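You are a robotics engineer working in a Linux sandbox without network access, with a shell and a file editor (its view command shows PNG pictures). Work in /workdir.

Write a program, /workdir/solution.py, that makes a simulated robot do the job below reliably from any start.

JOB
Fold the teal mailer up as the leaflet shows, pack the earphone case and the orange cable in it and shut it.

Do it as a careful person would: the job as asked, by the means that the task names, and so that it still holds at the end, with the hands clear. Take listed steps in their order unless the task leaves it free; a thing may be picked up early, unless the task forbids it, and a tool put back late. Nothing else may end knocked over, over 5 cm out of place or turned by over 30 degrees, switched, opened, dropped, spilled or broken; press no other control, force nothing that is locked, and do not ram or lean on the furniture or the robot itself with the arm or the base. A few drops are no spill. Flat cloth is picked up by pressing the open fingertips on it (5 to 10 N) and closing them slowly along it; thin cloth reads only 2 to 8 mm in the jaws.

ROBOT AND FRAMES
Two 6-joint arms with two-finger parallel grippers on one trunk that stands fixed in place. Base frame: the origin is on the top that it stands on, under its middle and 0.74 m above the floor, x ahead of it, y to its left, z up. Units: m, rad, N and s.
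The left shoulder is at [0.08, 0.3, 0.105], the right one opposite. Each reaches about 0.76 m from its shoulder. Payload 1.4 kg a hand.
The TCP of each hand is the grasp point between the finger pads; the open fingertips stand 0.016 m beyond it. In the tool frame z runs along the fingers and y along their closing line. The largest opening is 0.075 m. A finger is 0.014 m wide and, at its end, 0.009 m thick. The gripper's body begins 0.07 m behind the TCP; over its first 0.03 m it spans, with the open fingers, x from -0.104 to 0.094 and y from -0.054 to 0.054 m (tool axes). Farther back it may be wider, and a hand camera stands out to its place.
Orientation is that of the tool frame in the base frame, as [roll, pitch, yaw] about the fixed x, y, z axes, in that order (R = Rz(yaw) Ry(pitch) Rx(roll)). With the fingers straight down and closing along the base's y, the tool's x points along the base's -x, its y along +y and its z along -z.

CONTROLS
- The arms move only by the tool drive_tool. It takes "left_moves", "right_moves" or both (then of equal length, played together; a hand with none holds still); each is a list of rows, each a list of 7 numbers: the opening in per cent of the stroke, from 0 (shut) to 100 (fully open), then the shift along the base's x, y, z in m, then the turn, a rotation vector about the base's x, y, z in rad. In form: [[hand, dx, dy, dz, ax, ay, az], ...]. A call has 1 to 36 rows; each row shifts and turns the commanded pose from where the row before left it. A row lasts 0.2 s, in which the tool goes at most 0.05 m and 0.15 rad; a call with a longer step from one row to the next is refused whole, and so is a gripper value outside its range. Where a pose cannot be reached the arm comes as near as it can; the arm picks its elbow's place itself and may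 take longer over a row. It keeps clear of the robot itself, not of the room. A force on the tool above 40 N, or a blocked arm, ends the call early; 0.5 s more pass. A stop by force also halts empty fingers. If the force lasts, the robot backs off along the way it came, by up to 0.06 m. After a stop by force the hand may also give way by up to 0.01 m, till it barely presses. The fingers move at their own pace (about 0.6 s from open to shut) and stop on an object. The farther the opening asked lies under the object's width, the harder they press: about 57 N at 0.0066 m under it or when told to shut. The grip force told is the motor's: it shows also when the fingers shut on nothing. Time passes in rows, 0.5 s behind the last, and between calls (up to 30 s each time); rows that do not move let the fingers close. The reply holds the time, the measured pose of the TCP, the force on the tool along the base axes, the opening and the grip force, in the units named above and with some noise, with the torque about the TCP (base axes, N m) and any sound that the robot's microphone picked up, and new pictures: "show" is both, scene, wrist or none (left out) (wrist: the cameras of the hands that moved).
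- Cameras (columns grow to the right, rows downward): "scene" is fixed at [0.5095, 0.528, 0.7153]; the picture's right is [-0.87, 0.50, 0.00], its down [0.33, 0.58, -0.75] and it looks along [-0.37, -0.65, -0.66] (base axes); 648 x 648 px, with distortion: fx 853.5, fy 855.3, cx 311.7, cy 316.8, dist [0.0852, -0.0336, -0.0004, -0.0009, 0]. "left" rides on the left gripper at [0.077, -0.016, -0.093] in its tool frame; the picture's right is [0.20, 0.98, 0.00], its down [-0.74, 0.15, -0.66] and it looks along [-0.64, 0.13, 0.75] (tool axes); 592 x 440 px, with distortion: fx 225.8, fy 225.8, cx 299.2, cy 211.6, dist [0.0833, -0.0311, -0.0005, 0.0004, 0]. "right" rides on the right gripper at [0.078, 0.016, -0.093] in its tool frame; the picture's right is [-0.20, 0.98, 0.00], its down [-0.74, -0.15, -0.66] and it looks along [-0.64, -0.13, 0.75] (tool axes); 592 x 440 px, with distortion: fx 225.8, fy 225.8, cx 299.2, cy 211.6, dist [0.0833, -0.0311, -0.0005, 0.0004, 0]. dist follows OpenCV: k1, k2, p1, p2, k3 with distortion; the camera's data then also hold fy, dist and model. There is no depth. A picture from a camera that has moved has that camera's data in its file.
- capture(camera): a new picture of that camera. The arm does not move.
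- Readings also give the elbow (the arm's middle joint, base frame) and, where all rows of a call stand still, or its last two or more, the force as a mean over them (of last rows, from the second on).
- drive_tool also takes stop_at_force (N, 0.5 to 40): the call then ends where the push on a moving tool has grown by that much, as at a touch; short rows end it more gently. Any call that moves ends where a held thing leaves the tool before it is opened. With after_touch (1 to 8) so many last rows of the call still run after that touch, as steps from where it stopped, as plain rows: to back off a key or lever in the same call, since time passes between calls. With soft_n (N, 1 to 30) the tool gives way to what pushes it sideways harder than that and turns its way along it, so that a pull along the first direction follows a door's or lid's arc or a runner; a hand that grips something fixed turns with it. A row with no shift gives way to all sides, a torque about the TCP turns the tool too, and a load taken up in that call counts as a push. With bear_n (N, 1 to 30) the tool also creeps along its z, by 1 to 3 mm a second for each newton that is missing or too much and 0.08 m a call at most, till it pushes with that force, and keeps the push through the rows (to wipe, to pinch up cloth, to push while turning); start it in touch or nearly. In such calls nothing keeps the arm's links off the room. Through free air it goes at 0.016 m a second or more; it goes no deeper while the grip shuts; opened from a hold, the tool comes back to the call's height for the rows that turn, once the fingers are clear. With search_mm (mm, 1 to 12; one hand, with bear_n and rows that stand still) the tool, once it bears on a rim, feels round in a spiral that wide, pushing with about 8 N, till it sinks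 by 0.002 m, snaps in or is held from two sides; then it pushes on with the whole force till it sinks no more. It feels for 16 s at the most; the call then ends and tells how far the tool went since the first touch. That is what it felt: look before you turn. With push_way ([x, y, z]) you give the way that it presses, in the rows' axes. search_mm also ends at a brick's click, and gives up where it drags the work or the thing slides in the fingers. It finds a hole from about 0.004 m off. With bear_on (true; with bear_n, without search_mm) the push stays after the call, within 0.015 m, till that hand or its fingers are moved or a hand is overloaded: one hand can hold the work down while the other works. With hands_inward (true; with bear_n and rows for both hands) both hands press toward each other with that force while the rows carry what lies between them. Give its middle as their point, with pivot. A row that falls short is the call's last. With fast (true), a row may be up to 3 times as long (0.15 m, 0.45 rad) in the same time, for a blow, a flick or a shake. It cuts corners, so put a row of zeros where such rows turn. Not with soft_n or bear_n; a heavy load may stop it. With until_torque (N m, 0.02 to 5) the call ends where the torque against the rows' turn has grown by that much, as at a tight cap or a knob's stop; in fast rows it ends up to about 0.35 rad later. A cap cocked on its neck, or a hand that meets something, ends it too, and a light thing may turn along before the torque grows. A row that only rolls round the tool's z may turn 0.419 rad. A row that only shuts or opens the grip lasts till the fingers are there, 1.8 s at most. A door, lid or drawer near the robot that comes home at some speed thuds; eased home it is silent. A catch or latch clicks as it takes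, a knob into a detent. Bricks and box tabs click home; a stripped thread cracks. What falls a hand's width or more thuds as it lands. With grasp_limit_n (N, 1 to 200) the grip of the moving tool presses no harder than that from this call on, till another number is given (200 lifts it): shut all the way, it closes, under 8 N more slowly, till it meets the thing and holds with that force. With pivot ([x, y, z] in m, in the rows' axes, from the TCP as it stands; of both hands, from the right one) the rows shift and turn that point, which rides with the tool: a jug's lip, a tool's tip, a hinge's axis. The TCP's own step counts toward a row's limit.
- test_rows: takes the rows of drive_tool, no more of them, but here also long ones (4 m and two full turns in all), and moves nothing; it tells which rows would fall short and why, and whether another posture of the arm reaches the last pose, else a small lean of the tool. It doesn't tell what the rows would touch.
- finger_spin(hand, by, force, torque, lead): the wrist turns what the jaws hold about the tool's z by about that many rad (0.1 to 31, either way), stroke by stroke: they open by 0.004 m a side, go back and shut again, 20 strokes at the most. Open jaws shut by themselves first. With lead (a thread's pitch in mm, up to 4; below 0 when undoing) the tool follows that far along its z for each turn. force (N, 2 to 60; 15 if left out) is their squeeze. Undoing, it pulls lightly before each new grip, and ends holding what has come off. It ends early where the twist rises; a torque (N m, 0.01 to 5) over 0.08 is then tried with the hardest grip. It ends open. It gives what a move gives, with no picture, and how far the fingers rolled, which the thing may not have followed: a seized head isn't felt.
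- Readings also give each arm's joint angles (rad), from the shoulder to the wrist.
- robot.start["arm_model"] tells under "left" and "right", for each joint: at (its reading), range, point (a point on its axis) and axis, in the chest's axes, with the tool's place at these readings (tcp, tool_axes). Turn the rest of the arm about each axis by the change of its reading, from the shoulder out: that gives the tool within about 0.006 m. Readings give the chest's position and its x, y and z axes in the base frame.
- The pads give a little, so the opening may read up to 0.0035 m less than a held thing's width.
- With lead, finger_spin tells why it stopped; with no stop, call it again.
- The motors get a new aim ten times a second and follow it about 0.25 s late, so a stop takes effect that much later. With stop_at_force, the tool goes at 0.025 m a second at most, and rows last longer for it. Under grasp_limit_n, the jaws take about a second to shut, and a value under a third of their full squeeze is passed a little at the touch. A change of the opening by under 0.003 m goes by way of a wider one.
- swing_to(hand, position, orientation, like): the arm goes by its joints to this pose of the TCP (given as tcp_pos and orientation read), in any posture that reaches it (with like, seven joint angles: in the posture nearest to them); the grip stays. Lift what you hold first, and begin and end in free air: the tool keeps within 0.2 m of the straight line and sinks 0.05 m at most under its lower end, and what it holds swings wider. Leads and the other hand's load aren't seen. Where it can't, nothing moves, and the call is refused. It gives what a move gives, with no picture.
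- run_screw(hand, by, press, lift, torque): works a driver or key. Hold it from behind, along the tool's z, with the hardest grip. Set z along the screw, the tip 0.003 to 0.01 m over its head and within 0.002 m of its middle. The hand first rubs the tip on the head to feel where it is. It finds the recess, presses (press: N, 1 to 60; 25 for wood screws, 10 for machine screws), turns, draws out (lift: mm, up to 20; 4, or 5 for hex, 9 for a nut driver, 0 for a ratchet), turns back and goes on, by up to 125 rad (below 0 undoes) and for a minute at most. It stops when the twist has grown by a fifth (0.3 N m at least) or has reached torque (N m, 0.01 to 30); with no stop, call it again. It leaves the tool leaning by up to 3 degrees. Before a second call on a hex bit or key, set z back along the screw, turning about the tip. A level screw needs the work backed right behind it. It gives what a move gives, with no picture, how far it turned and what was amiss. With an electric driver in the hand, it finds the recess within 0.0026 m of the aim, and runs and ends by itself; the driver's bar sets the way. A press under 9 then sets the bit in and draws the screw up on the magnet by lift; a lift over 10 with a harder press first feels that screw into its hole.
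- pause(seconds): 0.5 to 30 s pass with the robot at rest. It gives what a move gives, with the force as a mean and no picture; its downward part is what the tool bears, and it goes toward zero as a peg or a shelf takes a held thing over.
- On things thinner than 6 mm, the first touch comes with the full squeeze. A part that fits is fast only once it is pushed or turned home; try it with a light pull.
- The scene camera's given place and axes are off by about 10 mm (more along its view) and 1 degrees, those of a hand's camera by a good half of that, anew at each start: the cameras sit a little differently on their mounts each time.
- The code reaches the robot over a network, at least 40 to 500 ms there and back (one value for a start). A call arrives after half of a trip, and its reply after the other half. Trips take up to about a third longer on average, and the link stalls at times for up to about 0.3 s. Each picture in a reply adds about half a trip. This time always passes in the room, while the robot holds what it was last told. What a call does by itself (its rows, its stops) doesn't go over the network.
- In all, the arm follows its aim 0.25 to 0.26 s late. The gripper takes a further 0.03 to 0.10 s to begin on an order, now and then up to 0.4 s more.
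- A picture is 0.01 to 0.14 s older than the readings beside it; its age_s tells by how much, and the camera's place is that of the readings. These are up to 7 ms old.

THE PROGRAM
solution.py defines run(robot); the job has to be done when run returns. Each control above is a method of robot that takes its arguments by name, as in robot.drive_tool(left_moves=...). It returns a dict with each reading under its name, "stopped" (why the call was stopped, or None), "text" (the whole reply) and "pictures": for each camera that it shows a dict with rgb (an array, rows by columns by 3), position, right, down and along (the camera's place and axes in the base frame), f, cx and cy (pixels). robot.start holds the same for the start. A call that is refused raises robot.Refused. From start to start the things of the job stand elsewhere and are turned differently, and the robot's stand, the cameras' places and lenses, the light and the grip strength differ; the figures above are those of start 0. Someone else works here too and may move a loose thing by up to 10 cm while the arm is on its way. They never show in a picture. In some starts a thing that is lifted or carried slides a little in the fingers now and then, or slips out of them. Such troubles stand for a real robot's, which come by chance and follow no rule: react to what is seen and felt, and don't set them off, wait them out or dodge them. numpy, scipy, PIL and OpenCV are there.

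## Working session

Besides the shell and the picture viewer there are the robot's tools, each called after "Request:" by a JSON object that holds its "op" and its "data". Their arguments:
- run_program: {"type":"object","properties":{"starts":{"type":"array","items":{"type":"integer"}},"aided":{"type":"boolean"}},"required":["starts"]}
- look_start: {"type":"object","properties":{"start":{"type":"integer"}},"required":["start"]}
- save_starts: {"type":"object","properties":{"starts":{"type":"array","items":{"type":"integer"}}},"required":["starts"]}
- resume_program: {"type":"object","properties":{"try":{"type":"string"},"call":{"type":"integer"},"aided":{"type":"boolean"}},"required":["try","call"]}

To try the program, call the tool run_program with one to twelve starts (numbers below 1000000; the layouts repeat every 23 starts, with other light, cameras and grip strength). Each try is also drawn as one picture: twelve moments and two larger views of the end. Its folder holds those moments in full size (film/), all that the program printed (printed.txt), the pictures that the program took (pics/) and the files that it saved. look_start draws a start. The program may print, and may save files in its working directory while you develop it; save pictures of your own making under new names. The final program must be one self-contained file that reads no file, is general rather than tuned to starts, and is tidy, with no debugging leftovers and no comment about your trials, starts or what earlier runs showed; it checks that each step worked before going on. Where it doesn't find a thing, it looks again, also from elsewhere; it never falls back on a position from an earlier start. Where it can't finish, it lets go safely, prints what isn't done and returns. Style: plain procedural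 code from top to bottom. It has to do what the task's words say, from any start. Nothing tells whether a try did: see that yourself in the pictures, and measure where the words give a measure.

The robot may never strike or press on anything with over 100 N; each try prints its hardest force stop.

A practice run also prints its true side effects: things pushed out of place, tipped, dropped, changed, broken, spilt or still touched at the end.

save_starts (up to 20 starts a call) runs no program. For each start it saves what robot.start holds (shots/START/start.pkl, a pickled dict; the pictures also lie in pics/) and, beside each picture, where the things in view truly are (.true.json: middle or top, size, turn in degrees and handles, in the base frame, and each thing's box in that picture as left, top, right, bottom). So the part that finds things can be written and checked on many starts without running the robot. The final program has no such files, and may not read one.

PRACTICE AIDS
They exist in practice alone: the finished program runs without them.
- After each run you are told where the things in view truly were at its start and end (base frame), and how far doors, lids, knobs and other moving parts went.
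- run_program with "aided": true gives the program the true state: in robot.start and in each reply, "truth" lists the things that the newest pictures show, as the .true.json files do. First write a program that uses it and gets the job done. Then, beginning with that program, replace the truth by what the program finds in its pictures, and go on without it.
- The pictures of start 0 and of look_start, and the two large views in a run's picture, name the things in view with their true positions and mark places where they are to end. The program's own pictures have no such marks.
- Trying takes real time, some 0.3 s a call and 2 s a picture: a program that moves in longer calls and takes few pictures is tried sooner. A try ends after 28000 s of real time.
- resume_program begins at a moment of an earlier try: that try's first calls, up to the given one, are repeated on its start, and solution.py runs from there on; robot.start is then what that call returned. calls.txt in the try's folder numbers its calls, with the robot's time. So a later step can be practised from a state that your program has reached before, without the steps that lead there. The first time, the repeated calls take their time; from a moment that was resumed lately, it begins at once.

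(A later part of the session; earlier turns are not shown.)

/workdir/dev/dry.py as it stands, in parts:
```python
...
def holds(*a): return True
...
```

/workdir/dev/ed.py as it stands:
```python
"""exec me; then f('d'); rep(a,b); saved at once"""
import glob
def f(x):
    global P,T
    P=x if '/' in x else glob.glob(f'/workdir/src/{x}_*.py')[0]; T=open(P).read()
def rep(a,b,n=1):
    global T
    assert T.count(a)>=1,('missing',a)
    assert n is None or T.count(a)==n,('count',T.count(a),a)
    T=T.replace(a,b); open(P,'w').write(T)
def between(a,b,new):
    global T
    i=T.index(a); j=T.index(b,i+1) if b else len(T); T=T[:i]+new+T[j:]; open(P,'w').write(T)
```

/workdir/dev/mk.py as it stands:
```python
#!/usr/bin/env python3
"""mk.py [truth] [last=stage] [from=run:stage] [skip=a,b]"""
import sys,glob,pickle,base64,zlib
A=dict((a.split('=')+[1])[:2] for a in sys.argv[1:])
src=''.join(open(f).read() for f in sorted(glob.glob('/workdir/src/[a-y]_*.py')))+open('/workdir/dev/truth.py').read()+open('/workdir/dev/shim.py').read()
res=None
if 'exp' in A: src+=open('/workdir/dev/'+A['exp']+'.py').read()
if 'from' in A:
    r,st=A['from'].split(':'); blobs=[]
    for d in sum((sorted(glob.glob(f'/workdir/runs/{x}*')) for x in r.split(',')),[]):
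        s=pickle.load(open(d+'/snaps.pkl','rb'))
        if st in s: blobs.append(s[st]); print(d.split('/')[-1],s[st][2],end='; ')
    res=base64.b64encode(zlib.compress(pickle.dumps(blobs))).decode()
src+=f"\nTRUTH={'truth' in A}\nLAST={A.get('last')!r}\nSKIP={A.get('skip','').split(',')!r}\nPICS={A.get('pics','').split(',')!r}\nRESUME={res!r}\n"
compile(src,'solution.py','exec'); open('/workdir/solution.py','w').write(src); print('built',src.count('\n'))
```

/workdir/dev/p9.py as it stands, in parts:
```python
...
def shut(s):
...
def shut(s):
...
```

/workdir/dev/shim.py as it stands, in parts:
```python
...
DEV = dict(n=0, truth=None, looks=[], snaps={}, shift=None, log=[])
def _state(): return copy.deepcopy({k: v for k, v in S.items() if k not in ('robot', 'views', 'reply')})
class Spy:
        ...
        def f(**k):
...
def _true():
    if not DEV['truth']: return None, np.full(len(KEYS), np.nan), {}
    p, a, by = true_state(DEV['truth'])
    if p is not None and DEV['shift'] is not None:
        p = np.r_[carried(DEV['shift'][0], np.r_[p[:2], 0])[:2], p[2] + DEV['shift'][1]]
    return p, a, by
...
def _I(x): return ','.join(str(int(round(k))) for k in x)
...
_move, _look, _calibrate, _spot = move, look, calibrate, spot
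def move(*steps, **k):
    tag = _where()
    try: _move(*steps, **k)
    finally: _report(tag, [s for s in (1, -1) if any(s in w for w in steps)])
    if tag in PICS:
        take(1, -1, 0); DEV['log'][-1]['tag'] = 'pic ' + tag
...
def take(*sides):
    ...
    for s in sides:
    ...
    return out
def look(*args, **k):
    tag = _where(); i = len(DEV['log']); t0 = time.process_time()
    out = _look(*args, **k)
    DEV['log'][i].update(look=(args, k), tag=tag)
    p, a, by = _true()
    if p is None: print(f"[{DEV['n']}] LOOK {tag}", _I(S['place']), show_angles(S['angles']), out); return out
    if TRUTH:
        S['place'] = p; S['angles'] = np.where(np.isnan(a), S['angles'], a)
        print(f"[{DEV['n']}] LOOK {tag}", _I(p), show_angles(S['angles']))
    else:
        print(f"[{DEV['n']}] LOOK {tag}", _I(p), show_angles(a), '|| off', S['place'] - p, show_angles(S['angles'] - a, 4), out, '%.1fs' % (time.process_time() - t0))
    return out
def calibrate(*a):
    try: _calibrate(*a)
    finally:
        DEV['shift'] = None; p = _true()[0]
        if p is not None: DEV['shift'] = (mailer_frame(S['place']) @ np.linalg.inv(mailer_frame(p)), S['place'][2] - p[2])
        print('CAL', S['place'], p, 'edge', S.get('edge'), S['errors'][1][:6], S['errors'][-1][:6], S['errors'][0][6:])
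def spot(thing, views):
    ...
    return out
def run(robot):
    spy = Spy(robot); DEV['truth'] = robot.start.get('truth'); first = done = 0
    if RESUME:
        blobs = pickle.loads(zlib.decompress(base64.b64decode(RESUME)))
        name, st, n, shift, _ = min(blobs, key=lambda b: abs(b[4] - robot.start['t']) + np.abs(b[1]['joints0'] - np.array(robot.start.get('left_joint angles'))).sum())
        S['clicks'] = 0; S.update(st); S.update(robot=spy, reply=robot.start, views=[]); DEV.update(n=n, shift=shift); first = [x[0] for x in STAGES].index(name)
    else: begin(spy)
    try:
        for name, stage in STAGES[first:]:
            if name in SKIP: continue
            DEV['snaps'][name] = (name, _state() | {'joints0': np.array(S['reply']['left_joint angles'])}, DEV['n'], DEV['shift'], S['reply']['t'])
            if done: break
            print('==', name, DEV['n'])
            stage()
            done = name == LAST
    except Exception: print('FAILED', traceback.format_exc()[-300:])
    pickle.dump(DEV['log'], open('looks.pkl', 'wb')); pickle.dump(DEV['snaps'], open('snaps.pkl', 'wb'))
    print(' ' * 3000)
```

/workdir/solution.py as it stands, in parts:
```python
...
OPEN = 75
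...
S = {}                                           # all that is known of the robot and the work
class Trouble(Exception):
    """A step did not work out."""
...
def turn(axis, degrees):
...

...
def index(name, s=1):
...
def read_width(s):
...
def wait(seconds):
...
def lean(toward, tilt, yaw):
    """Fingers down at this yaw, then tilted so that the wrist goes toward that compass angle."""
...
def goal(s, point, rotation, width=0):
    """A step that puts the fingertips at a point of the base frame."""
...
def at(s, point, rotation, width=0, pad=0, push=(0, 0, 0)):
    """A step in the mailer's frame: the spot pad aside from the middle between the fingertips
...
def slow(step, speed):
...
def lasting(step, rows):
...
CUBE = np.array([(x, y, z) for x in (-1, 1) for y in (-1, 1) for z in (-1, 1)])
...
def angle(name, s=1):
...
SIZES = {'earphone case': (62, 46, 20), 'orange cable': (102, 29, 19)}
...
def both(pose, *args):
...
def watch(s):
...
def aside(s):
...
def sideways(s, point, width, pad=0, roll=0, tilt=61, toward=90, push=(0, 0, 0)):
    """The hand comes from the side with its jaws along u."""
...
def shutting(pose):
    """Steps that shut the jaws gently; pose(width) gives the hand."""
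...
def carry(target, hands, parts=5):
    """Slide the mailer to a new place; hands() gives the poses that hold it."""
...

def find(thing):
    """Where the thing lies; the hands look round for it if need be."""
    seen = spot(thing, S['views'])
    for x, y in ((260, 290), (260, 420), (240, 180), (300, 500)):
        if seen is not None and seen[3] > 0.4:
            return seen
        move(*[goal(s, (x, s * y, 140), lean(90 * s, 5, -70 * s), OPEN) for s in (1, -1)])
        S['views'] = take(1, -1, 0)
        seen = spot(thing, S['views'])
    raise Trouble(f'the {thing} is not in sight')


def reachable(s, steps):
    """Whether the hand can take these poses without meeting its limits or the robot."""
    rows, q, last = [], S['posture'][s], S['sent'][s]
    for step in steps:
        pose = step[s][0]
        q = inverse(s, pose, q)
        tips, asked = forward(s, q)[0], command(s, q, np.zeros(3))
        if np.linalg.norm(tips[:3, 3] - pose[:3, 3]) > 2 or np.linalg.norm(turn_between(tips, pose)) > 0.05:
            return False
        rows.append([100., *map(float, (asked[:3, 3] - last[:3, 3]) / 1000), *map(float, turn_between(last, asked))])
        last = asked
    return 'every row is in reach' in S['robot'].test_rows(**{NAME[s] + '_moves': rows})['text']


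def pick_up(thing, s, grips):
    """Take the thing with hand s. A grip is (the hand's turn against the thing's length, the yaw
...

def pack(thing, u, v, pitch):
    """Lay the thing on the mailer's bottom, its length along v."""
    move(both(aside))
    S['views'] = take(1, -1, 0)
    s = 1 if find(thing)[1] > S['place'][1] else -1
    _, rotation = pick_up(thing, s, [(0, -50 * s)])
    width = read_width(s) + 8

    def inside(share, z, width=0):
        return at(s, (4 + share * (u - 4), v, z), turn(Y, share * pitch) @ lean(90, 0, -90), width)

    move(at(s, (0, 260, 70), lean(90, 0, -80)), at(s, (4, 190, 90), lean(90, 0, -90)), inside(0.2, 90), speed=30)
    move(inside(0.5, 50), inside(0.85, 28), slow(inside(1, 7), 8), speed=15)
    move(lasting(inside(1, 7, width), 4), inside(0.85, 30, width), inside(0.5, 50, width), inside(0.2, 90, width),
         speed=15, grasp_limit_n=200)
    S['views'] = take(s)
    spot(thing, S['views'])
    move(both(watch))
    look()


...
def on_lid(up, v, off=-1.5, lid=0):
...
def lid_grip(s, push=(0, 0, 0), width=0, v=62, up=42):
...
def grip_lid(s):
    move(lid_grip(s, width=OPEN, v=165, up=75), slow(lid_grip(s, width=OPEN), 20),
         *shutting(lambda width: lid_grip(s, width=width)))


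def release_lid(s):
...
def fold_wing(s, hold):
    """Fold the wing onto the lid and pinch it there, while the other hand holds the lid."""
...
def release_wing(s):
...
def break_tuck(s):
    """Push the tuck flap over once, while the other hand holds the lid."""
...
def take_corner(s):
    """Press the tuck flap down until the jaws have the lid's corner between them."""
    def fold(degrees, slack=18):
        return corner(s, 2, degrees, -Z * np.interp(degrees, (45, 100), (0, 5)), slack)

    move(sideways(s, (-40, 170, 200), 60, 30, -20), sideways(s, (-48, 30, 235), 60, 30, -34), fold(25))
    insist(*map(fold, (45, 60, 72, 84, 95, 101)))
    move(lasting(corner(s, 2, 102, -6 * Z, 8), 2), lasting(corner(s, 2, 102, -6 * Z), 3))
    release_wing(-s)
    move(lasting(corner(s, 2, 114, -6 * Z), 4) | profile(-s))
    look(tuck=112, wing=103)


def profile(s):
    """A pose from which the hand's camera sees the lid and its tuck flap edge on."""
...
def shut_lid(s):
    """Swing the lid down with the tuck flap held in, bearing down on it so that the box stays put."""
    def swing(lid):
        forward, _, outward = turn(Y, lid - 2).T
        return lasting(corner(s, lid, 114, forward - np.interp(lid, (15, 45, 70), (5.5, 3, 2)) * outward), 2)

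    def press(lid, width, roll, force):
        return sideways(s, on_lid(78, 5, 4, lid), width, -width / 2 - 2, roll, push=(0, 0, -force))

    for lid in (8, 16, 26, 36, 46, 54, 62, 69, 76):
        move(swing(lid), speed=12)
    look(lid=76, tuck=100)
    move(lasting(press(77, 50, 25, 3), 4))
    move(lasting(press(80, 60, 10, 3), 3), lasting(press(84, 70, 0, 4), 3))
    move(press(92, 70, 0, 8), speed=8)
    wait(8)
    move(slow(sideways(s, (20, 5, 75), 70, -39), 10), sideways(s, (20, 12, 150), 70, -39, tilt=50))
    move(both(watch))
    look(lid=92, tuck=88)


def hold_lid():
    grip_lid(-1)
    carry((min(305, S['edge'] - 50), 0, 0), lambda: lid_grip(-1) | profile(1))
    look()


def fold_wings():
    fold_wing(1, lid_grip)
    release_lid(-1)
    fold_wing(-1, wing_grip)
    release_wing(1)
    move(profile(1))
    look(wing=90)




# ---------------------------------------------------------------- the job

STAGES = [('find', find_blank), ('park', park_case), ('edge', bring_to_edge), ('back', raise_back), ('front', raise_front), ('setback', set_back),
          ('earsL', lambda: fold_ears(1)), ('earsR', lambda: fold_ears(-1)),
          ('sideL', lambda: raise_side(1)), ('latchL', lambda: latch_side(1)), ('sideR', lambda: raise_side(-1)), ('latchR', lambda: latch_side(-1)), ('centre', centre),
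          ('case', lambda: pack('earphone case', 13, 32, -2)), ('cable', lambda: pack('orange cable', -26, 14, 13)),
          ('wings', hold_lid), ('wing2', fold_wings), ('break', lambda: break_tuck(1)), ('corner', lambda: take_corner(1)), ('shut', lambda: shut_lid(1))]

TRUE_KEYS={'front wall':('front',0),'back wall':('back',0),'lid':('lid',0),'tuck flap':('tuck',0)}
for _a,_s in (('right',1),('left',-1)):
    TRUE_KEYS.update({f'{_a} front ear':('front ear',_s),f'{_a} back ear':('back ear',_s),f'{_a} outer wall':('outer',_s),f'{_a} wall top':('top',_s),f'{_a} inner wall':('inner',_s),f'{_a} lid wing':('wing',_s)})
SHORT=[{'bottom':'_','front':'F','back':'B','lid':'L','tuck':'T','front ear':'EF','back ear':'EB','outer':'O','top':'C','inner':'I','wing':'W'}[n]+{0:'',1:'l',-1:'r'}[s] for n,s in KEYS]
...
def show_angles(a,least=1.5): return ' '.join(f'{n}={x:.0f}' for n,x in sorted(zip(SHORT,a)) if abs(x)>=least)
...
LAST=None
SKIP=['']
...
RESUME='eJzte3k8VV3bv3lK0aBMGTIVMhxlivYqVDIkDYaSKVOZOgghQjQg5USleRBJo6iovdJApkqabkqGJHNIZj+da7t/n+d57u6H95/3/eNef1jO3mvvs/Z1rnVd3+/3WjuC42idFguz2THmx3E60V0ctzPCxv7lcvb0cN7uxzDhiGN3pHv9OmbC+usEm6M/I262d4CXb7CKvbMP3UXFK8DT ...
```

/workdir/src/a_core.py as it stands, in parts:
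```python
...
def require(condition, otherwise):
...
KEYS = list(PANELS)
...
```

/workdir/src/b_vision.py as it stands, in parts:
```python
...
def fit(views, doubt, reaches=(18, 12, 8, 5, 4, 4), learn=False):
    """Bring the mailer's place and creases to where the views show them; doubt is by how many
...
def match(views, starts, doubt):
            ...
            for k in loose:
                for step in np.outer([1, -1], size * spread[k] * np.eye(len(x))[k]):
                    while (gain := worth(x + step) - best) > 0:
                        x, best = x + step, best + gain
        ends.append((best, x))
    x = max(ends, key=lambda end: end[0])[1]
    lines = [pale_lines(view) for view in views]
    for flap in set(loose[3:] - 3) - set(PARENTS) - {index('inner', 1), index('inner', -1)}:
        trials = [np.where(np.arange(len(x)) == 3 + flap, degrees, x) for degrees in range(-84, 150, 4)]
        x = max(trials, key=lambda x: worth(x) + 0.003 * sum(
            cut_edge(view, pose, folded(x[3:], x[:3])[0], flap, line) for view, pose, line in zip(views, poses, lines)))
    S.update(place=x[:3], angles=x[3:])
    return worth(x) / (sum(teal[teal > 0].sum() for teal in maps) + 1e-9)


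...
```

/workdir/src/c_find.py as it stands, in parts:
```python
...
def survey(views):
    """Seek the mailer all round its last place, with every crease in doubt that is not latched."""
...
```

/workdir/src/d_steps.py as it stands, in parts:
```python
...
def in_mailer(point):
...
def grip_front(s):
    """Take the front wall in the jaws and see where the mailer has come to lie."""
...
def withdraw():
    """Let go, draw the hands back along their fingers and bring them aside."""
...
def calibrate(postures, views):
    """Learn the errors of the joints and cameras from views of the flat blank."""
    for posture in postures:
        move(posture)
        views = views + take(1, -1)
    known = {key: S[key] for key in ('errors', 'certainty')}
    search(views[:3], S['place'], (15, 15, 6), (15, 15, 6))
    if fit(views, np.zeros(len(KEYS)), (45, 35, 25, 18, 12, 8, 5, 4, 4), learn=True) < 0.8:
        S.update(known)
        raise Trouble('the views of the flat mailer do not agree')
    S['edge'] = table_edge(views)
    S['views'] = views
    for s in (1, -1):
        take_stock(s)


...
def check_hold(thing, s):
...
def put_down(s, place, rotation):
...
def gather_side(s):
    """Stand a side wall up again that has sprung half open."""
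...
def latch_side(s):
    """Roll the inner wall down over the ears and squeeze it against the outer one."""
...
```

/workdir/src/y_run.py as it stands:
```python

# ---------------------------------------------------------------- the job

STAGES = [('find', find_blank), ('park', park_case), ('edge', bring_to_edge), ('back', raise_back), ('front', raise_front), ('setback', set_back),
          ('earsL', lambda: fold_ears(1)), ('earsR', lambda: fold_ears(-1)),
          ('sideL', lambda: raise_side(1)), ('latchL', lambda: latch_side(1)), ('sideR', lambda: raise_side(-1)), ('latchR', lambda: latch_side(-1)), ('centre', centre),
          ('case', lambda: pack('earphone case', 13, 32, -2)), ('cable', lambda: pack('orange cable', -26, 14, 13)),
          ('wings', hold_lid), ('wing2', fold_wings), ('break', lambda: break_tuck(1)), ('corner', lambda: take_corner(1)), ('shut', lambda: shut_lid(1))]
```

```bash
cd /workdir; cat > /tmp/e.py <<'E'
exec(open('/workdir/dev/ed.py').read())
f('b')
rep("range(-84, 150, 4)","range(-84, 174, 4)")
f('d')
between('def find(thing)','def reachable','''def peer(s, width=OPEN):
    """A pose from which the hand's camera sees into the box."""
    return at(s, (4, 25, 90), lean(90, 0, -90), width)


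def find(thing):
    """Where the thing lies; the hands look round for it if need be."""
    def far(x, y):
        return [both(lambda s: goal(s, (x, s * y, 140), lean(90 * s, 5, -70 * s), OPEN))]

    tour = [far(260, 290), far(260, 420), far(300, 500), far(270, 220)]
    if len(S['latched']) == 2:
        tour.append([watch(1), peer(1)])
    while (seen := spot(thing, S['views'])) is None or seen[3] < 0.4:
        require(tour, f'the {thing} is not in sight')
        move(*tour.pop(0))
        S['views'] = take(1, -1, 0)
    return seen


''')
f('e')
between('def pack(','# ------','''def overshoot(thing, seen):
    """How far the thing reaches out of the space that the wings and the tuck flap leave in the box."""
    corners = (CUBE * SIZES[thing] / 2) @ turn(Z, seen[2]).T + [*seen[:2], 0]
    return (np.abs(in_mailer(corners)[:, :2] - [-4, 0]) - [54, 79]).max()


def in_box(s, u, v, share, z, width=0):
    """The hand on its way down to (u, v); toward the back wall it leans, to keep off the lid."""
    return at(s, (4 + share * (u - 4), v, z), turn(Y, share * np.interp(u, (-26, 13), (13, -2))) @ lean(90, 0, -90), width)


def lower(s, u, v, width):
    move(in_box(s, u, v, 0.5, 50, width), in_box(s, u, v, 0.85, 28, width), slow(in_box(s, u, v, 1, 6, width), 8), speed=15)


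def lift_out(s, u, v, width, grip):
    move(lasting(in_box(s, u, v, 1, 6, width), 5), in_box(s, u, v, 0.85, 30, width), in_box(s, u, v, 0.5, 50, width),
         in_box(s, u, v, 0.2, 90, width), speed=15, grasp_limit_n=grip)


def fetch(thing, seen):
    """Bring the thing from the table to over the box; returns the hand that has it."""
    s = 1 if seen[1] > S['place'][1] else -1
    move(aside(-s), aside(s))
    seen, _, rotation = pick_up(thing, s, [(0, -50 * s)])
    try:
        move(at(s, (0, 250, 75), lean(90, 0, -80)) | watch(-s), speed=30)
        look()
        check_hold(thing, s)
        move(at(s, (4, 190, 90), lean(90, 0, -90)) | aside(-s), peer(s, 0), speed=30)
    except Trouble:
        if holds(thing, s):
            move(at(s, (0, 250, 90), lean(90, 0, -80)), speed=20)
            put_down(s, seen, rotation)
        raise
    return s


def pack(thing, u, v):
    """Lay the thing on the mailer's bottom, its length along v."""
    S['views'] = []
    seen = find(thing)
    if overshoot(thing, seen) > 25:
        s = fetch(thing, seen)
    else:
        s, (u_now, v_now, _) = 1, in_mailer([*seen[:2], 0])
        move(watch(s), peer(s))
        if overshoot(thing, seen) < 0:
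            return move(watch(s))
        lower(s, np.clip(u_now, -30, 22), np.clip(v_now, 0, 35), 50)
        lift_out(s, np.clip(u_now, -30, 22), np.clip(v_now, 0, 35), 0, 30)
    check_hold(thing, s)
    width = read_width(s) + 8
    move(in_box(s, u, v, 0.2, 90))
    lower(s, u, v, 0)
    lift_out(s, u, v, width, 200)
    move(peer(s))
    S['views'] = take(s)
    seen = spot(thing, S['views'])
    move(both(watch))
    look()
    require(seen is not None and overshoot(thing, seen) < 4, f'the {thing} does not lie well in the box')


''')
rep('''         *shutting(lambda width: lid_grip(s, width=width)))
''','''         *shutting(lambda width: lid_grip(s, width=width)))
    require(read_width(s) > 1.2, 'the lid is not in the jaws')
''')
between("    for lid in (8, 16, 26,",None,'''    for lid in (8, 16, 26, 36, 46, 54, 62, 69, 76):
        move(swing(lid), speed=12)
    look(lid=76, tuck=100)
    move(lasting(press(77, 76, 52, 25, 3), 4))
    move(lasting(press(80, 70, 56, 5, 3), 3), lasting(press(85, 66, 58, -8, 4), 3))
    move(press(92, 64, 60, -15, 8), speed=8)
    wait(8)
    move(slow(sideways(s, (7, 5, 78), 60, -32, -15), 10), sideways(s, (20, 12, 150), 60, -32, tilt=50))
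    move(both(watch))
    look(lid=94, tuck=86)
    require(angle('lid') > 84, 'the lid is not down')
    require(angle('tuck') > 68 and min(angle('wing', 1), angle('wing', -1)) > 85, 'a flap of the lid sticks out')


def hold_lid():
    require(angle('lid') < 25, 'the lid does not stand open')
    grip_lid(-1)
    carry((min(305, S['edge'] - 50), 0, 0), lambda: lid_grip(-1) | profile(1))
    look()


def fold_wings():
    fold_wing(1, lid_grip)
    release_lid(-1)
    fold_wing(-1, wing_grip)
    release_wing(1)
    move(profile(1))
    S['angles'][index('wing', -1)] = 170
    look(side=1, wing=100)
    require(angle('wing') > 75, "the lid's wing stands out")


def bend_tuck():
    for _ in range(4):
        if angle('tuck') > 35:
            return
        break_tuck(1)
    raise Trouble('the tuck flap does not bend')


def close_lid():
    hold_lid()
    fold_wings()
    bend_tuck()
    take_corner(1)
    shut_lid(1)
''')
rep('''    def press(lid, width, roll, force):
        return sideways(s, on_lid(78, 5, 4, lid),''','''    def press(lid, up, width, roll, force):
        return sideways(s, on_lid(up, 5, 4, lid),''')
rep('''    look(tuck=112, wing=103)
''','''    look(tuck=112, wing=103, lid=8)
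    require(angle('tuck') > 98, 'the tuck flap is not held in')
    require(min(angle('wing', 1), angle('wing', -1)) > 80, 'a wing of the lid stands out')
''')
open('/workdir/src/y_run.py','w').write('''

# ---------------------------------------------------------------- the job

JOB = [('finding the mailer', find_blank),
       ('clearing the way', park_case),
       ("laying the mailer at the table's edge", calibrate_at_edge),
       ('raising the back wall', raise_back),
       ('raising the front wall', raise_front),
       ('setting the back wall upright', set_back),
       ('folding in the left ears', fold_ears, 1),
       ('folding in the right ears', fold_ears, -1),
       ('rolling the left wall', roll_side, 1),
       ('rolling the right wall', roll_side, -1),
       ('squaring the box', centre),
       ('packing the earphone case', pack, 'earphone case', 13, 32),
       ('packing the orange cable', pack, 'orange cable', -26, 14),
       ('shutting the lid', close_lid)]


def regroup():
    """After a setback: take the hands away and see afresh how things stand."""
    withdraw()
    S['views'] = take(1, -1, 0)
    if 'edge' in S:
        survey(S['views'])
        move(both(watch))
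        look()


def attempt(words, step, *arguments):
    """Whether the step works out within a few tries."""
    for setbacks in range(4):
        try:
            if setbacks:
                regroup()
            step(*arguments)
            return True
        except Trouble as trouble:
            print(f'Trouble in {words}: {trouble}')
    return False


def run(robot):
    begin(robot)
    for number, step in enumerate(JOB):
        if not attempt(*step):
            with suppress(Trouble):
                withdraw()
            print('Not done:', ', '.join(words for words, *_ in JOB[number:]))
            return
    move(both(aside))
    print('The mailer is folded, packed and shut.')
''')
f('/workdir/dev/shim.py')
between("def run(robot):",None,'''NAMES = 'find park edge back front setback earsL earsR sideL sideR centre case cable lid end'.split()
_attempt, _run, _begin, _judge = attempt, run, begin, judge
def judge(*a):
    DEV['q'].append(round(float(_judge(*a)), 2)); return DEV['q'][-1]
DEV['q'] = []
class Done(Exception): pass
def _snap(name): DEV['snaps'][name] = (name, _state() | {'joints0': np.array(S['reply']['left_joint angles'])}, DEV['n'], DEV['shift'], S['reply']['t'])
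def attempt(*step):
    name = NAMES[JOB.index(step)]
    if JOB.index(step) < DEV['first'] or name in SKIP: return True
    _snap(name)
    if DEV.get('done'): raise Done
    print('==', name, DEV['n'], 't%.0f' % S['reply']['t']); DEV['done'] = name == LAST
    return _attempt(*step)
def begin(spy):
    DEV['first'] = 0
    if RESUME:
        blobs = pickle.loads(zlib.decompress(base64.b64decode(RESUME)))
        name, st, n, shift, _ = min(blobs, key=lambda b: abs(b[4] - spy.start['t']) + np.abs(b[1]['joints0'] - np.array(spy.start.get('left_joint angles'))).sum())
        S.update(clicks=0, latched=set()); S.update(st); S.update(robot=spy, reply=spy.start, views=[]); DEV.update(n=n, shift=shift, first=NAMES.index(name))
    else: _begin(spy)
def run(robot):
    DEV['truth'] = robot.start.get('truth')
    try: _run(Spy(robot))
    except Done: pass
    except Exception: print('FAILED', traceback.format_exc()[-600:])
    p, a, by = _true(); print('END', DEV['n'], 't%.0f' % S['reply']['t'], p, show_angles(a))
    pickle.dump(DEV['log'], open('looks.pkl', 'wb')); pickle.dump(DEV['snaps'], open('snaps.pkl', 'wb'))
    print(' ' * 3000)
''')
rep("    out = _look(*args, **k)\n    DEV['log'][i].update(look=(args, k), tag=tag)\n","    DEV['q'] = out = []\n    try: _look(*args, **k)\n    except Trouble: print('LOOK FAILED', tag, out); raise\n    finally: DEV['log'][i].update(look=(args, k), tag=tag)\n")
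rep("show_angles(a), '|| off', S['place'] - p, show_angles(S['angles'] - a, 4), out, '%.1fs' % (time.process_time() - t0))","show_angles(a), '|| off', _I(S['place'] - p), show_angles(S['angles'] - a, 8), out)")
E
python3 /tmp/e.py; cat dev/dry.py | head -50; python3 dev/mk.py; python3 -m pyflakes solution.py 2>/dev/null | head
```

```text
"""kinematic dry run of the stages from a snapshot: dry.py run stage [last]"""
exec(open('/workdir/dev/off.py').read())
snaps=pickle.load(open(run_dir(sys.argv[1])+'/snaps.pkl','rb')); L=load(sys.argv[1])
name,st,n,_,_=snaps[sys.argv[2]]; S['clicks']=0; S.update(st)
l=[x for x in L if x['n']<=n][-1]
class Fake:
    def __init__(o): o.r=dict(l['reply'],text='',stopped=None,heard='click'); o.tcp={s:S['sent'][s].copy() for s in (1,-1)}; o.t=0
    def drive_tool(o,left_moves=None,right_moves=None,**k):
        for s,rows in ((1,left_moves),(-1,right_moves)):
            for r in rows or []:
                T=o.tcp[s]; o.tcp[s]=frame(Rotation.from_rotvec(r[4:]).as_matrix()@T[:3,:3],T[:3,3]+1000*np.array(r[1:4]))
            if rows:
                q=S['posture'][s]-joint_errors(s); o.r[NAME[s]+'_joint angles']=[q[0],q[1],0,*q[2:]]; o.r[NAME[s]+'_gripper_width']=max(rows[-1][0]*0.00075,0.009)+0.02*(rows[-1][0]==0 and 'grasp_limit_n' in k)
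                o.r[NAME[s]+'_tcp_pos']=o.tcp[s][:3,3]/1000; o.r[NAME[s]+'_orientation']=Rotation.from_matrix(o.tcp[s][:3,:3]).as_euler('xyz')
                tips=forward(s,S['posture'][s])[0]; g=S['goal'][s][0]; e=np.linalg.norm(tips[:3,3]-g[:3,3]); a=np.degrees(np.linalg.norm(turn_between(tips,g)))
                if e>1 or a>2: print('  short',NAME[s],sys._getframe(3).f_code.co_name,sys._getframe(3).f_lineno-sys._getframe(3).f_code.co_firstlineno,round(e),round(a),np.degrees(q).round())
        o.t+=0.2*len(left_moves or right_moves)+0.8
        return dict(o.r)
    def pause(o,seconds): o.t+=seconds; return dict(o.r)
    def capture(o,camera): return {'pictures':{NAME[s]:{**p,'rgb':cv2.imdecode(p['rgb'],-1)} for s,p in l['raw']}}
    def test_rows(o,**k): return {'text':'every row is in reach'}
S['robot']=Fake(); S['reply']=S['robot'].r; S['views']=[]
def look(*a,**k): return 1
def holds(*a): return True
def spot(t,v): return np.array({'earphone case':(232,295,100,.8),'orange cable':(200,-420,70,.8)}[t],float)
names=[x[0] for x in STAGES]
for name,stage in STAGES[names.index(sys.argv[2]):]:
    print('==',name,round(S['robot'].t)); stage()
print('ok',round(S['robot'].t))
built 1670
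```

```bash
cd /workdir; cat > /tmp/e.py <<'E'
exec(open('/workdir/dev/ed.py').read())
f('y')
rep('''        survey(S['views'])
        move(both(watch))
        look()
''','''        survey(S['views'])
        if S['edge'] - S['place'][0] < 100:
            move(both(watch))
            look()
''')
f('d')
rep("    known = {key: S[key] for key in ('errors', 'certainty')}\n","    known = {key: S[key] for key in ('errors', 'certainty')}\n    S['angles'] = np.zeros(len(KEYS))\n")
f('/workdir/dev/shim.py')
rep("def calibrate(*a):","_fit = fit\ndef fit(*a, **k):\n    out = _fit(*a, **k)\n    if k.get('learn'): print('FIT %.2f' % out)\n    return out\ndef calibrate(*a):")
f('/workdir/dev/dry.py')
between("def look(",None,'''Fake.Refused=KeyError; S.setdefault('latched',set())
def look(side=0,**k):
    for n,d in k.items():
        for s in [side] if side else [1,-1]: S['angles'][index(n,s)]=d
def holds(*a): return True
def require(c,w):
    if not c: print('  require',w)
def spot(t,v): return np.array({'earphone case':(232,295,100,.8),'orange cable':(200,-420,70,.8)}[t],float)
names='find park edge back front setback earsL earsR sideL sideR centre case cable lid end'.split()
for name,(w,stage,*a) in list(zip(names,JOB))[names.index(sys.argv[2]):]:
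    print('==',name,round(S['robot'].t)); stage(*a)
    if name=='sideR': grip_front(1); gather_side(-1); latch_side(-1); withdraw()
print('ok',round(S['robot'].t))
''')
E
python3 /tmp/e.py; python3 dev/dry.py 078_start3 back 2>&1 | tail -40; python3 dev/mk.py
```

```text
== back 0
== front 45
== setback 79
== earsL 115
== earsR 164
== sideL 229
  short left move 9 0 3 [34. 34. 86. 87. 89. 52.]
== sideR 287
  short left move 9 1 10 [ 26.   7.  73.  87.  77. -71.]
  short right move 9 1 5 [ 23. -10.  88.  87.  77. -53.]
  short left move 9 1 11 [  6.   8.  76.  87.  50. -57.]
  short right move 9 1 4 [ -7. -14.  96.  87.  49. -49.]
== centre 394
== case 408
  require the earphone case does not lie well in the box
== cable 433
  require the orange cable does not lie well in the box
== lid 459
ok 556
built 1677
```

Request:
{"op": "run_program", "data": {"starts": [23,24,26,27,30,32,35,38,39,43], "aided": true}}

```text
start 23: the program ran to its end; ended at 728 s after 378 calls; force stops 0; side effects: none; picture: runs/087_start23/film.png
truly, at the start (base frame, m): teal mailer middle [0.174, -0.049, 0.002], turned 110.0 degrees; earphone case middle [0.202, 0.185, 0.01], turned 103.0 degrees; teal mailer inside top [0.17, -0.05, 0.003], turned 110.0 degrees; orange cable middle [0.159, -0.437, 0.009], turned -174.0 degrees; teal mailer left inner wall middle [0.241, -0.231, 0.002], turned to 0.0 degrees (shut 90.0, open 0.0); teal mailer left wall top middle [0.229, -0.199, 0.002], turned to 0.0 degrees (shut 90.0, open 0.0); teal mailer left front ear middle [0.295, -0.127, 0.002], turned to -0.0 degrees (shut 90.0, open 0.0); teal mailer left outer wall middle [0.217, -0.166, 0.002], turned to -0.0 degrees (shut 90.0, open 0.0); teal mailer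 right front ear middle [0.216, 0.089, 0.002], turned to -0.0 degrees (shut 90.0, open 0.0); teal mailer left back ear middle [0.132, -0.187, 0.002], turned to 0.0 degrees (shut 90.0, open 0.0); teal mailer front wall middle [0.256, -0.019, 0.002], turned to 0.0 degrees (shut 90.0, open 0.0); teal mailer right inner wall middle [0.107, 0.133, 0.002], turned to 0.0 degrees (shut 90.0, open 0.0); teal mailer right wall top middle [0.119, 0.101, 0.002], turned to 0.0 degrees (shut 90.0, open 0.0); teal mailer right outer wall middle [0.131, 0.068, 0.002], turned to -0.0 degrees (shut 90.0, open 0.0); teal mailer left lid wing middle [0.046, -0.208, 0.002], turned to 0.0 degrees (shut 90.0, open 0.0); teal mailer back wall middle [0.091, -0.079, 0.002], turned to -0.0 degrees (shut 90.0, open 0.0)
truly, at the end (base frame, m): teal mailer middle [0.293, -0.001, 0.002], turned 97.0 degrees; earphone case middle [0.24, 0.298, 0.01], turned 100.0 degrees; teal mailer inside top [0.289, -0.002, 0.003], turned 97.0 degrees; orange cable middle [0.159, -0.437, 0.009], turned -174.0 degrees; teal mailer left lid wing middle [0.244, -0.113, 0.12], turned to 11.5 degrees (shut 90.0, open 0.0); teal mailer left inner wall middle [0.316, -0.194, 0.002], turned to -0.0 degrees (shut 90.0, open 0.0); teal mailer right wall top middle [0.277, 0.136, 0.05], turned to 25.8 degrees (shut 90.0, open 0.0); teal mailer left wall top middle [0.312, -0.16, 0.002], turned to 0.1 degrees (shut 90.0, open 0.0); teal mailer right inner wall middle [0.28, 0.109, 0.067], turned to 81.9 degrees (shut 90.0, open 0.0); teal mailer right lid wing middle [0.218, 0.095, 0.12], turned to 7.7 degrees (shut 90.0, open 0.0); teal mailer right outer wall middle [0.279, 0.113, 0.024], turned to 45.9 degrees (shut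 90.0, open 0.0); teal mailer left outer wall middle [0.308, -0.126, 0.002], turned to 0.5 degrees (shut 90.0, open 0.0); teal mailer left back ear middle [0.27, -0.09, 0.033], turned to 100.7 degrees (shut 90.0, open 0.0); teal mailer right front ear middle [0.316, 0.091, 0.033], turned to 92.2 degrees (shut 90.0, open 0.0); teal mailer right back ear middle [0.249, 0.084, 0.033], turned to 90.8 degrees (shut 90.0, open 0.0); teal mailer left front ear middle [0.337, -0.086, 0.033], turned to 92.3 degrees (shut 90.0, open 0.0)
truly, parts that move: teal mailer left inner wall turns from 90 (shut) to 0 (open) degrees: 0 at the start, 0 to 0.1 on the way, -0 at the end; teal mailer left wall top turns from 90 (shut) to 0 (open) degrees: 0 at the start, -0.1 to 0.6 on the way, 0.1 at the end; teal mailer left front ear turns from 90 (shut) to 0 (open) degrees: -0 at the start, -36.6 to 159.8 on the way, 92.3 at the end; teal mailer left outer wall turns from 90 (shut) to 0 (open) degrees: -0 at the start, -0 to 9 on the way, 0.5 at the end; teal mailer right front ear turns from 90 (shut) to 0 (open) degrees: -0 at the start, -43.2 to 161.6 on the way, 92.2 at the end; teal mailer left back ear turns from 90 (shut) to 0 (open) degrees: 0 at the start, -59 to 171.6 on the way, 100.7 at the end; teal mailer front wall turns from 90 (shut) to 0 (open) degrees: 0 at the start, -2.2 to 150.6 on the way, 86.2 at the end; teal mailer right inner wall turns from 90 (shut) to 0 (open) degrees: 0 at the start, 0 to 142.2 on the way, 81.9 at the end

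start 24: the program ran to its end; ended at 728 s after 405 calls; force stops 0; side effects: none; picture: runs/087_start24/film.png
truly, at the start (base frame, m): teal mailer middle [0.215, 0.088, 0.002], turned 58.0 degrees; earphone case middle [0.202, 0.36, 0.01], turned 111.0 degrees; teal mailer inside top [0.212, 0.09, 0.003], turned 58.0 degrees; orange cable middle [0.177, -0.243, 0.009], turned 172.0 degrees; yellow cloth middle [0.181, -0.465, 0.006]; teal mailer left front ear middle [0.227, -0.055, 0.002], turned to -0.0 degrees (shut 90.0, open 0.0); teal mailer right lid wing middle [0.124, 0.271, 0.002], turned to 0.0 degrees (shut 90.0, open 0.0); teal mailer front wall middle [0.289, 0.041, 0.002], turned to 0.0 degrees (shut 90.0, open 0.0); teal mailer right inner wall middle [0.319, 0.252, 0.002], turned to 0.0 degrees (shut 90.0, open 0.0); teal mailer left inner wall middle [0.112, -0.076, 0.002], turned to 0.0 degrees (shut 90.0, open 0.0); teal mailer left wall top middle [0.13, -0.047, 0.002], turned to 0.0 degrees (shut 90.0, open 0.0); teal mailer right back ear middle [0.203, 0.232, 0.002], turned to 0.0 degrees (shut 90.0, open 0.0); teal mailer left outer wall middle [0.149, -0.018, 0.002], turned to -0.0 degrees (shut 90.0, open 0.0); teal mailer right wall top middle [0.301, 0.223, 0.002], turned to 0.0 degrees (shut 90.0, open 0.0); teal mailer right outer wall middle [0.282, 0.194, 0.002], turned to -0.0 degrees (shut 90.0, open 0.0)
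truly, at the end (base frame, m): teal mailer right wall top middle [0.3, 0.096, 0.065], turned to 85.8 degrees (shut 90.0, open 0.0); teal mailer left wall top middle [0.302, -0.085, 0.065], turned to 80.6 degrees (shut 90.0, open 0.0); teal mailer right outer wall middle [0.3, 0.099, 0.033], turned to 89.5 degrees (shut 90.0, open 0.0); teal mailer right inner wall middle [0.3, 0.092, 0.034], turned to 93.5 degrees (shut 90.0, open 0.0); teal mailer right front ear middle [0.335, 0.096, 0.034], turned to 89.6 degrees (shut 90.0, open 0.0); teal mailer left outer wall middle [0.302, -0.088, 0.033], turned to 89.6 degrees (shut 90.0, open 0.0); teal mailer right lid wing middle [0.295, 0.082, 0.039], turned to 103.1 degrees (shut 90.0, open 0.0); teal mailer left inner wall middle [0.302, -0.081, 0.035], turned to 98.6 degrees (shut 90.0, open 0.0); yellow cloth middle [0.181, -0.465, 0.006]; teal mailer left front ear middle [0.337, -0.084, 0.034], turned to 89.5 degrees (shut 90.0, open 0.0); teal mailer lid middle [0.296, 0.005, 0.062], turned to 95.6 degrees (shut 90.0, open 0.0); teal mailer back wall middle [0.243, 0.005, 0.033], turned to 86.8 degrees (shut 90.0, open 0.0); teal mailer tuck flap middle [0.352, 0.006, 0.032], turned to 83.4 degrees (shut 90.0, open 0.0); teal mailer front wall middle [0.361, 0.006, 0.033], turned to 83.5 degrees (shut 90.0, open 0.0); blue towel middle [-0.093, -0.467, 0.01]
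truly, parts that move: teal mailer left front ear turns from 90 (shut) to 0 (open) degrees: -0 at the start, -37.9 to 157.4 on the way, 89.5 at the end; teal mailer right lid wing turns from 90 (shut) to 0 (open) degrees: 0 at the start, -1.5 to 172 on the way, 103.1 at the end; teal mailer front wall turns from 90 (shut) to 0 (open) degrees: 0 at the start, -1.8 to 150.8 on the way, 83.5 at the end; teal mailer right inner wall turns from 90 (shut) to 0 (open) degrees: 0 at the start, 0 to 110.2 on the way, 93.5 at the end; teal mailer left inner wall turns from 90 (shut) to 0 (open) degrees: 0 at the start, 0 to 110.8 on the way, 98.6 at the end; teal mailer left wall top turns from 90 (shut) to 0 (open) degrees: 0 at the start, 0 to 90.2 on the way, 80.6 at the end; teal mailer right back ear turns from 90 (shut) to 0 (open) degrees: 0 at the start, -64.3 to 165.5 on the way, 89.5 at the end; teal mailer left outer wall turns from 90 (shut) to 0 (open) degrees: -0 at the start, -0 to 90.7 on the way, 89.6 at the end

start 26: the program ran to its end; ended at 718 s after 416 calls; force stops 0; side effects: none; picture: runs/087_start26/film.png
truly, at the start (base frame, m): teal mailer middle [0.227, -0.077, 0.002], turned 86.0 degrees; earphone case middle [0.152, 0.198, 0.01], turned 94.0 degrees; teal mailer inside top [0.223, -0.077, 0.003], turned 86.0 degrees; orange cable middle [0.21, -0.423, 0.009], turned -168.0 degrees; yellow cloth middle [0.181, -0.615, 0.006]; teal mailer left inner wall middle [0.213, -0.271, 0.002], turned to 0.0 degrees (shut 90.0, open 0.0); teal mailer right front ear middle [0.322, 0.031, 0.002], turned to -0.0 degrees (shut 90.0, open 0.0); blue towel middle [-0.093, -0.617, 0.01]; teal mailer left wall top middle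 [0.215, -0.237, 0.002], turned to 0.0 degrees (shut 90.0, open 0.0); teal mailer right outer wall middle [0.236, 0.047, 0.002], turned to -0.0 degrees (shut 90.0, open 0.0); teal mailer left outer wall middle [0.218, -0.202, 0.002], turned to -0.0 degrees (shut 90.0, open 0.0); teal mailer left back ear middle [0.132, -0.186, 0.002], turned to 0.0 degrees (shut 90.0, open 0.0); teal mailer left front ear middle [0.305, -0.198, 0.002], turned to -0.0 degrees (shut 90.0, open 0.0); teal mailer left lid wing middle [0.045, -0.169, 0.002], turned to 0.0 degrees (shut 90.0, open 0.0); teal mailer front wall middle [0.314, -0.084, 0.002], turned to 0.0 degrees (shut 90.0, open 0.0)
truly, at the end (base frame, m): teal mailer right wall top middle [0.314, 0.095, 0.065], turned to 86.0 degrees (shut 90.0, open 0.0); teal mailer left wall top middle [0.316, -0.086, 0.065], turned to 84.5 degrees (shut 90.0, open 0.0); teal mailer right outer wall middle [0.314, 0.098, 0.033], turned to 89.5 degrees (shut 90.0, open 0.0); teal mailer left outer wall middle [0.316, -0.089, 0.033], turned to 89.5 degrees (shut 90.0, open 0.0); teal mailer right inner wall middle [0.314, 0.091, 0.034], turned to 93.3 degrees (shut 90.0, open 0.0); teal mailer left inner wall middle [0.316, -0.082, 0.034], turned to 94.8 degrees (shut 90.0, open 0.0); teal mailer right lid wing middle [0.308, 0.081, 0.039], turned to 103.1 degrees (shut 90.0, open 0.0); teal mailer right front ear middle [0.349, 0.095, 0.034], turned to 89.6 degrees (shut 90.0, open 0.0); teal mailer left front ear middle [0.351, -0.085, 0.034], turned to 89.5 degrees (shut 90.0, open 0.0); teal mailer lid middle [0.309, 0.004, 0.062], turned to 95.9 degrees (shut 90.0, open 0.0); teal mailer back wall middle [0.256, 0.004, 0.033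], turned to 86.5 degrees (shut 90.0, open 0.0); teal mailer tuck flap middle [0.366, 0.005, 0.032], turned to 83.0 degrees (shut 90.0, open 0.0); teal mailer front wall middle [0.375, 0.005, 0.033], turned to 83.6 degrees (shut 90.0, open 0.0); yellow cloth middle [0.181, -0.615, 0.006]
truly, parts that move: teal mailer left inner wall turns from 90 (shut) to 0 (open) degrees: 0 at the start, 0 to 113.7 on the way, 94.8 at the end; teal mailer right front ear turns from 90 (shut) to 0 (open) degrees: -0 at the start, -36.8 to 165.3 on the way, 89.6 at the end; teal mailer left wall top turns from 90 (shut) to 0 (open) degrees: 0 at the start, 0 to 90.4 on the way, 84.5 at the end; teal mailer right outer wall turns from 90 (shut) to 0 (open) degrees: -0 at the start, -0.1 to 90.7 on the way, 89.5 at the end; teal mailer left outer wall turns from 90 (shut) to 0 (open) degrees: -0 at the start, -0 to 91.1 on the way, 89.5 at the end; teal mailer left back ear turns from 90 (shut) to 0 (open) degrees: 0 at the start, -68.1 to 171.9 on the way, 89.5 at the end; teal mailer left front ear turns from 90 (shut) to 0 (open) degrees: -0 at the start, -36.8 to 162.4 on the way, 89.5 at the end; teal mailer left lid wing turns from 90 (shut) to 0 (open) degrees: 0 at the start, -4.5 to 172 on the way, 103.2 at the end

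start 27: the program ran to its end; ended at 711 s after 420 calls; force stops 0; side effects: none; picture: runs/087_start27/film.png
truly, at the start (base frame, m): teal mailer middle [0.212, -0.09, 0.002], turned 70.0 degrees; earphone case middle [0.141, 0.194, 0.01], turned 129.0 degrees; teal mailer inside top [0.209, -0.089, 0.003], turned 70.0 degrees; orange cable middle [0.242, -0.416, 0.009], turned -162.0 degrees; yellow cloth middle [0.181, -0.615, 0.006]; teal mailer right inner wall middle [0.279, 0.092, 0.002], turned to 0.0 degrees (shut 90.0, open 0.0); teal mailer right wall top middle [0.267, 0.06, 0.002], turned to 0.0 degrees (shut 90.0, open 0.0); blue towel middle [-0.093, -0.617, 0.01]; teal mailer right outer wall middle [0.255, 0.027, 0.002], turned to -0.0 degrees (shut 90.0, open 0.0); teal mailer right front ear middle [0.333, -0.012, 0.002], turned to -0.0 degrees (shut 90.0, open 0.0); teal mailer right back ear middle [0.171, 0.047, 0.002], turned to 0.0 degrees (shut 90.0, open 0.0); teal mailer left inner wall middle [0.145, -0.273, 0.002], turned to 0.0 degrees (shut 90.0, open 0.0); teal mailer right lid wing middle [0.085, 0.069, 0.002], turned to 0.0 degrees (shut 90.0, open 0.0); teal mailer left wall top middle [0.157, -0.24, 0.002], turned to 0.0 degrees (shut 90.0, open 0.0); teal mailer left front ear middle [0.254, -0.228, 0.002], turned to -0.0 degrees (shut 90.0, open 0.0); teal mailer left outer wall middle [0.169, -0.208, 0.002], turned to -0.0 degrees (shut 90.0, open 0.0)
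truly, at the end (base frame, m): teal mailer middle [0.293, 0.014, 0.002], turned 94.0 degrees; teal mailer right wall top middle [0.287, 0.104, 0.065], turned to 85.6 degrees (shut 90.0, open 0.0); teal mailer right outer wall middle [0.287, 0.108, 0.033], turned to 89.5 degrees (shut 90.0, open 0.0); teal mailer left wall top middle [0.299, -0.076, 0.065], turned to 82.8 degrees (shut 90.0, open 0.0); teal mailer right inner wall middle [0.287, 0.1, 0.034], turned to 93.7 degrees (shut 90.0, open 0.0); teal mailer right front ear middle [0.322, 0.106, 0.034], turned to 89.6 degrees (shut 90.0, open 0.0); teal mailer right lid wing middle [0.283, 0.09, 0.04], turned to 103.0 degrees (shut 90.0, open 0.0); teal mailer left outer wall middle [0.299, -0.079, 0.033], turned to 89.6 degrees (shut 90.0, open 0.0); teal mailer left inner wall middle [0.299, -0.072, 0.034], turned to 96.5 degrees (shut 90.0, open 0.0); teal mailer left front ear middle [0.334, -0.073, 0.034], turned to 89.5 degrees (shut 90.0, open 0.0); teal mailer lid middle [0.289, 0.014, 0.062], turned to 94.5 degrees (shut 90.0, open 0.0); teal mailer back wall middle [0.235, 0.01, 0.033], turned to 87.9 degrees (shut 90.0, open 0.0); teal mailer tuck flap middle [0.345, 0.018, 0.032], turned to 84.6 degrees (shut 90.0, open 0.0); teal mailer front wall middle [0.353, 0.018, 0.033], turned to 83.6 degrees (shut 90.0, open 0.0); yellow cloth middle [0.181, -0.615, 0.006]
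truly, parts that move: teal mailer right inner wall turns from 90 (shut) to 0 (open) degrees: 0 at the start, 0 to 109 on the way, 93.7 at the end; teal mailer right wall top turns from 90 (shut) to 0 (open) degrees: 0 at the start, 0 to 98.9 on the way, 85.6 at the end; teal mailer right outer wall turns from 90 (shut) to 0 (open) degrees: -0 at the start, -0.1 to 90.6 on the way, 89.5 at the end; teal mailer right front ear turns from 90 (shut) to 0 (open) degrees: -0 at the start, -42.6 to 154.4 on the way, 89.6 at the end; teal mailer right back ear turns from 90 (shut) to 0 (open) degrees: 0 at the start, -70.3 to 172 on the way, 89.5 at the end; teal mailer left inner wall turns from 90 (shut) to 0 (open) degrees: 0 at the start, 0 to 110.9 on the way, 96.5 at the end; teal mailer right lid wing turns from 90 (shut) to 0 (open) degrees: 0 at the start, 0 to 172 on the way, 103 at the end; teal mailer left wall top turns from 90 (shut) to 0 (open) degrees: 0 at the start, 0 to 92.9 on the way, 82.8 at the end

start 30: the program ran to its end; ended at 736 s after 449 calls; force stops 0; side effects: none; picture: runs/087_start30/film.png
truly, at the start (base frame, m): teal mailer middle [0.171, -0.112, 0.002], turned 116.0 degrees; earphone case middle [0.153, 0.225, 0.01], turned 95.0 degrees; teal mailer inside top [0.168, -0.114, 0.003], turned 116.0 degrees; orange cable middle [0.188, -0.385, 0.009], turned 154.0 degrees; yellow cloth middle [0.181, -0.565, 0.006]; blue towel middle [-0.093, -0.567, 0.01]; teal mailer right front ear middle [0.198, 0.029, 0.002], turned to -0.0 degrees (shut 90.0, open 0.0); teal mailer left inner wall middle [0.257, -0.287, 0.002], turned to 0.0 degrees (shut 90.0, open 0.0); teal mailer left lid wing middle [0.061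, -0.284, 0.002], turned to 0.0 degrees (shut 90.0, open 0.0); teal mailer left wall top middle [0.242, -0.256, 0.002], turned to 0.0 degrees (shut 90.0, open 0.0); teal mailer left back ear middle [0.144, -0.254, 0.002], turned to 0.0 degrees (shut 90.0, open 0.0); teal mailer right inner wall middle [0.086, 0.062, 0.002], turned to 0.0 degrees (shut 90.0, open 0.0); teal mailer right wall top middle [0.101, 0.031, 0.002], turned to 0.0 degrees (shut 90.0, open 0.0); teal mailer front wall middle [0.25, -0.074, 0.002], turned to 0.0 degrees (shut 90.0, open 0.0); teal mailer left outer wall middle [0.226, -0.225, 0.002], turned to -0.0 degrees (shut 90.0, open 0.0); teal mailer right outer wall middle [0.116, 0.0, 0.002], turned to -0.0 degrees (shut 90.0, open 0.0)
truly, at the end (base frame, m): teal mailer middle [0.302, 0.006, 0.002], turned 89.0 degrees; teal mailer right wall top middle [0.304, 0.096, 0.065], turned to 84.8 degrees (shut 90.0, open 0.0); teal mailer left wall top middle [0.3, -0.084, 0.065], turned to 83.9 degrees (shut 90.0, open 0.0); teal mailer right outer wall middle [0.304, 0.099, 0.033], turned to 89.5 degrees (shut 90.0, open 0.0); teal mailer right inner wall middle [0.304, 0.092, 0.034], turned to 94.5 degrees (shut 90.0, open 0.0); teal mailer right lid wing middle [0.298, 0.083, 0.039], turned to 103.1 degrees (shut 90.0, open 0.0); teal mailer left outer wall middle [0.3, -0.088, 0.033], turned to 89.6 degrees (shut 90.0, open 0.0); teal mailer right front ear middle [0.339, 0.095, 0.034], turned to 89.6 degrees (shut 90.0, open 0.0); teal mailer left inner wall middle [0.301, -0.081, 0.034], turned to 95.4 degrees (shut 90.0, open 0.0); teal mailer left front ear middle [0.335, -0.085, 0.034], turned to 89.6 degrees (shut 90.0, open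 0.0); teal mailer lid middle [0.297, 0.006, 0.062], turned to 95.8 degrees (shut 90.0, open 0.0); teal mailer back wall middle [0.244, 0.007, 0.033], turned to 86.6 degrees (shut 90.0, open 0.0); teal mailer tuck flap middle [0.354, 0.005, 0.032], turned to 83.2 degrees (shut 90.0, open 0.0); yellow cloth middle [0.181, -0.565, 0.006]; teal mailer front wall middle [0.362, 0.005, 0.033], turned to 83.5 degrees (shut 90.0, open 0.0)
truly, parts that move: teal mailer right front ear turns from 90 (shut) to 0 (open) degrees: -0 at the start, -42.3 to 153.5 on the way, 89.6 at the end; teal mailer left inner wall turns from 90 (shut) to 0 (open) degrees: 0 at the start, 0 to 111.9 on the way, 95.4 at the end; teal mailer left lid wing turns from 90 (shut) to 0 (open) degrees: 0 at the start, -6 to 172 on the way, 103.2 at the end; teal mailer left wall top turns from 90 (shut) to 0 (open) degrees: 0 at the start, 0 to 90.3 on the way, 83.9 at the end; teal mailer left back ear turns from 90 (shut) to 0 (open) degrees: 0 at the start, -65.7 to 172 on the way, 89.5 at the end; teal mailer right inner wall turns from 90 (shut) to 0 (open) degrees: 0 at the start, 0 to 111.5 on the way, 94.5 at the end; teal mailer right wall top turns from 90 (shut) to 0 (open) degrees: 0 at the start, 0 to 98 on the way, 84.8 at the end; teal mailer front wall turns from 90 (shut) to 0 (open) degrees: 0 at the start, -1.9 to 150.4 on the way, 83.5 at the end

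start 32: the program ran to its end; ended at 449 s after 241 calls; force stops 0; side effects: none; picture: runs/087_start32/film.png
truly, at the start (base frame, m): teal mailer middle [0.25, -0.163, 0.002], turned 95.0 degrees; earphone case middle [0.128, 0.187, 0.01], turned 129.0 degrees; teal mailer inside top [0.246, -0.163, 0.003], turned 95.0 degrees; orange cable middle [0.155, -0.442, 0.009], turned 168.0 degrees; teal mailer left front ear middle [0.347, -0.27, 0.002], turned to -0.0 degrees (shut 90.0, open 0.0); teal mailer left wall top middle [0.264, -0.322, 0.002], turned to 0.0 degrees (shut 90.0, open 0.0); teal mailer left outer wall middle [0.261, -0.288, 0.002], turned to -0.0 degrees (shut 90.0, open 0.0); teal mailer left inner wall middle [0.268, -0.356, 0.002], turned to 0.0 degrees (shut 90.0, open 0.0); teal mailer front wall middle [0.337, -0.155, 0.002], turned to 0.0 degrees (shut 90.0, open 0.0); teal mailer left back ear middle [0.174, -0.286, 0.002], turned to 0.0 degrees (shut 90.0, open 0.0); teal mailer right front ear middle [0.325, -0.041, 0.002], turned to -0.0 degrees (shut 90.0, open 0.0); teal mailer back wall middle [0.162, -0.171, 0.002], turned to -0.0 degrees (shut 90.0, open 0.0); teal mailer right outer wall middle [0.238, -0.039, 0.002], turned to -0.0 degrees (shut 90.0, open 0.0); teal mailer right inner wall middle [0.232, 0.03, 0.002], turned to 0.0 degrees (shut 90.0, open 0.0); teal mailer left lid wing middle [0.085, -0.284, 0.002], turned to 0.0 degrees (shut 90.0, open 0.0); teal mailer right wall top middle [0.235, -0.004, 0.002], turned to 0.0 degrees (shut 90.0, open 0.0)
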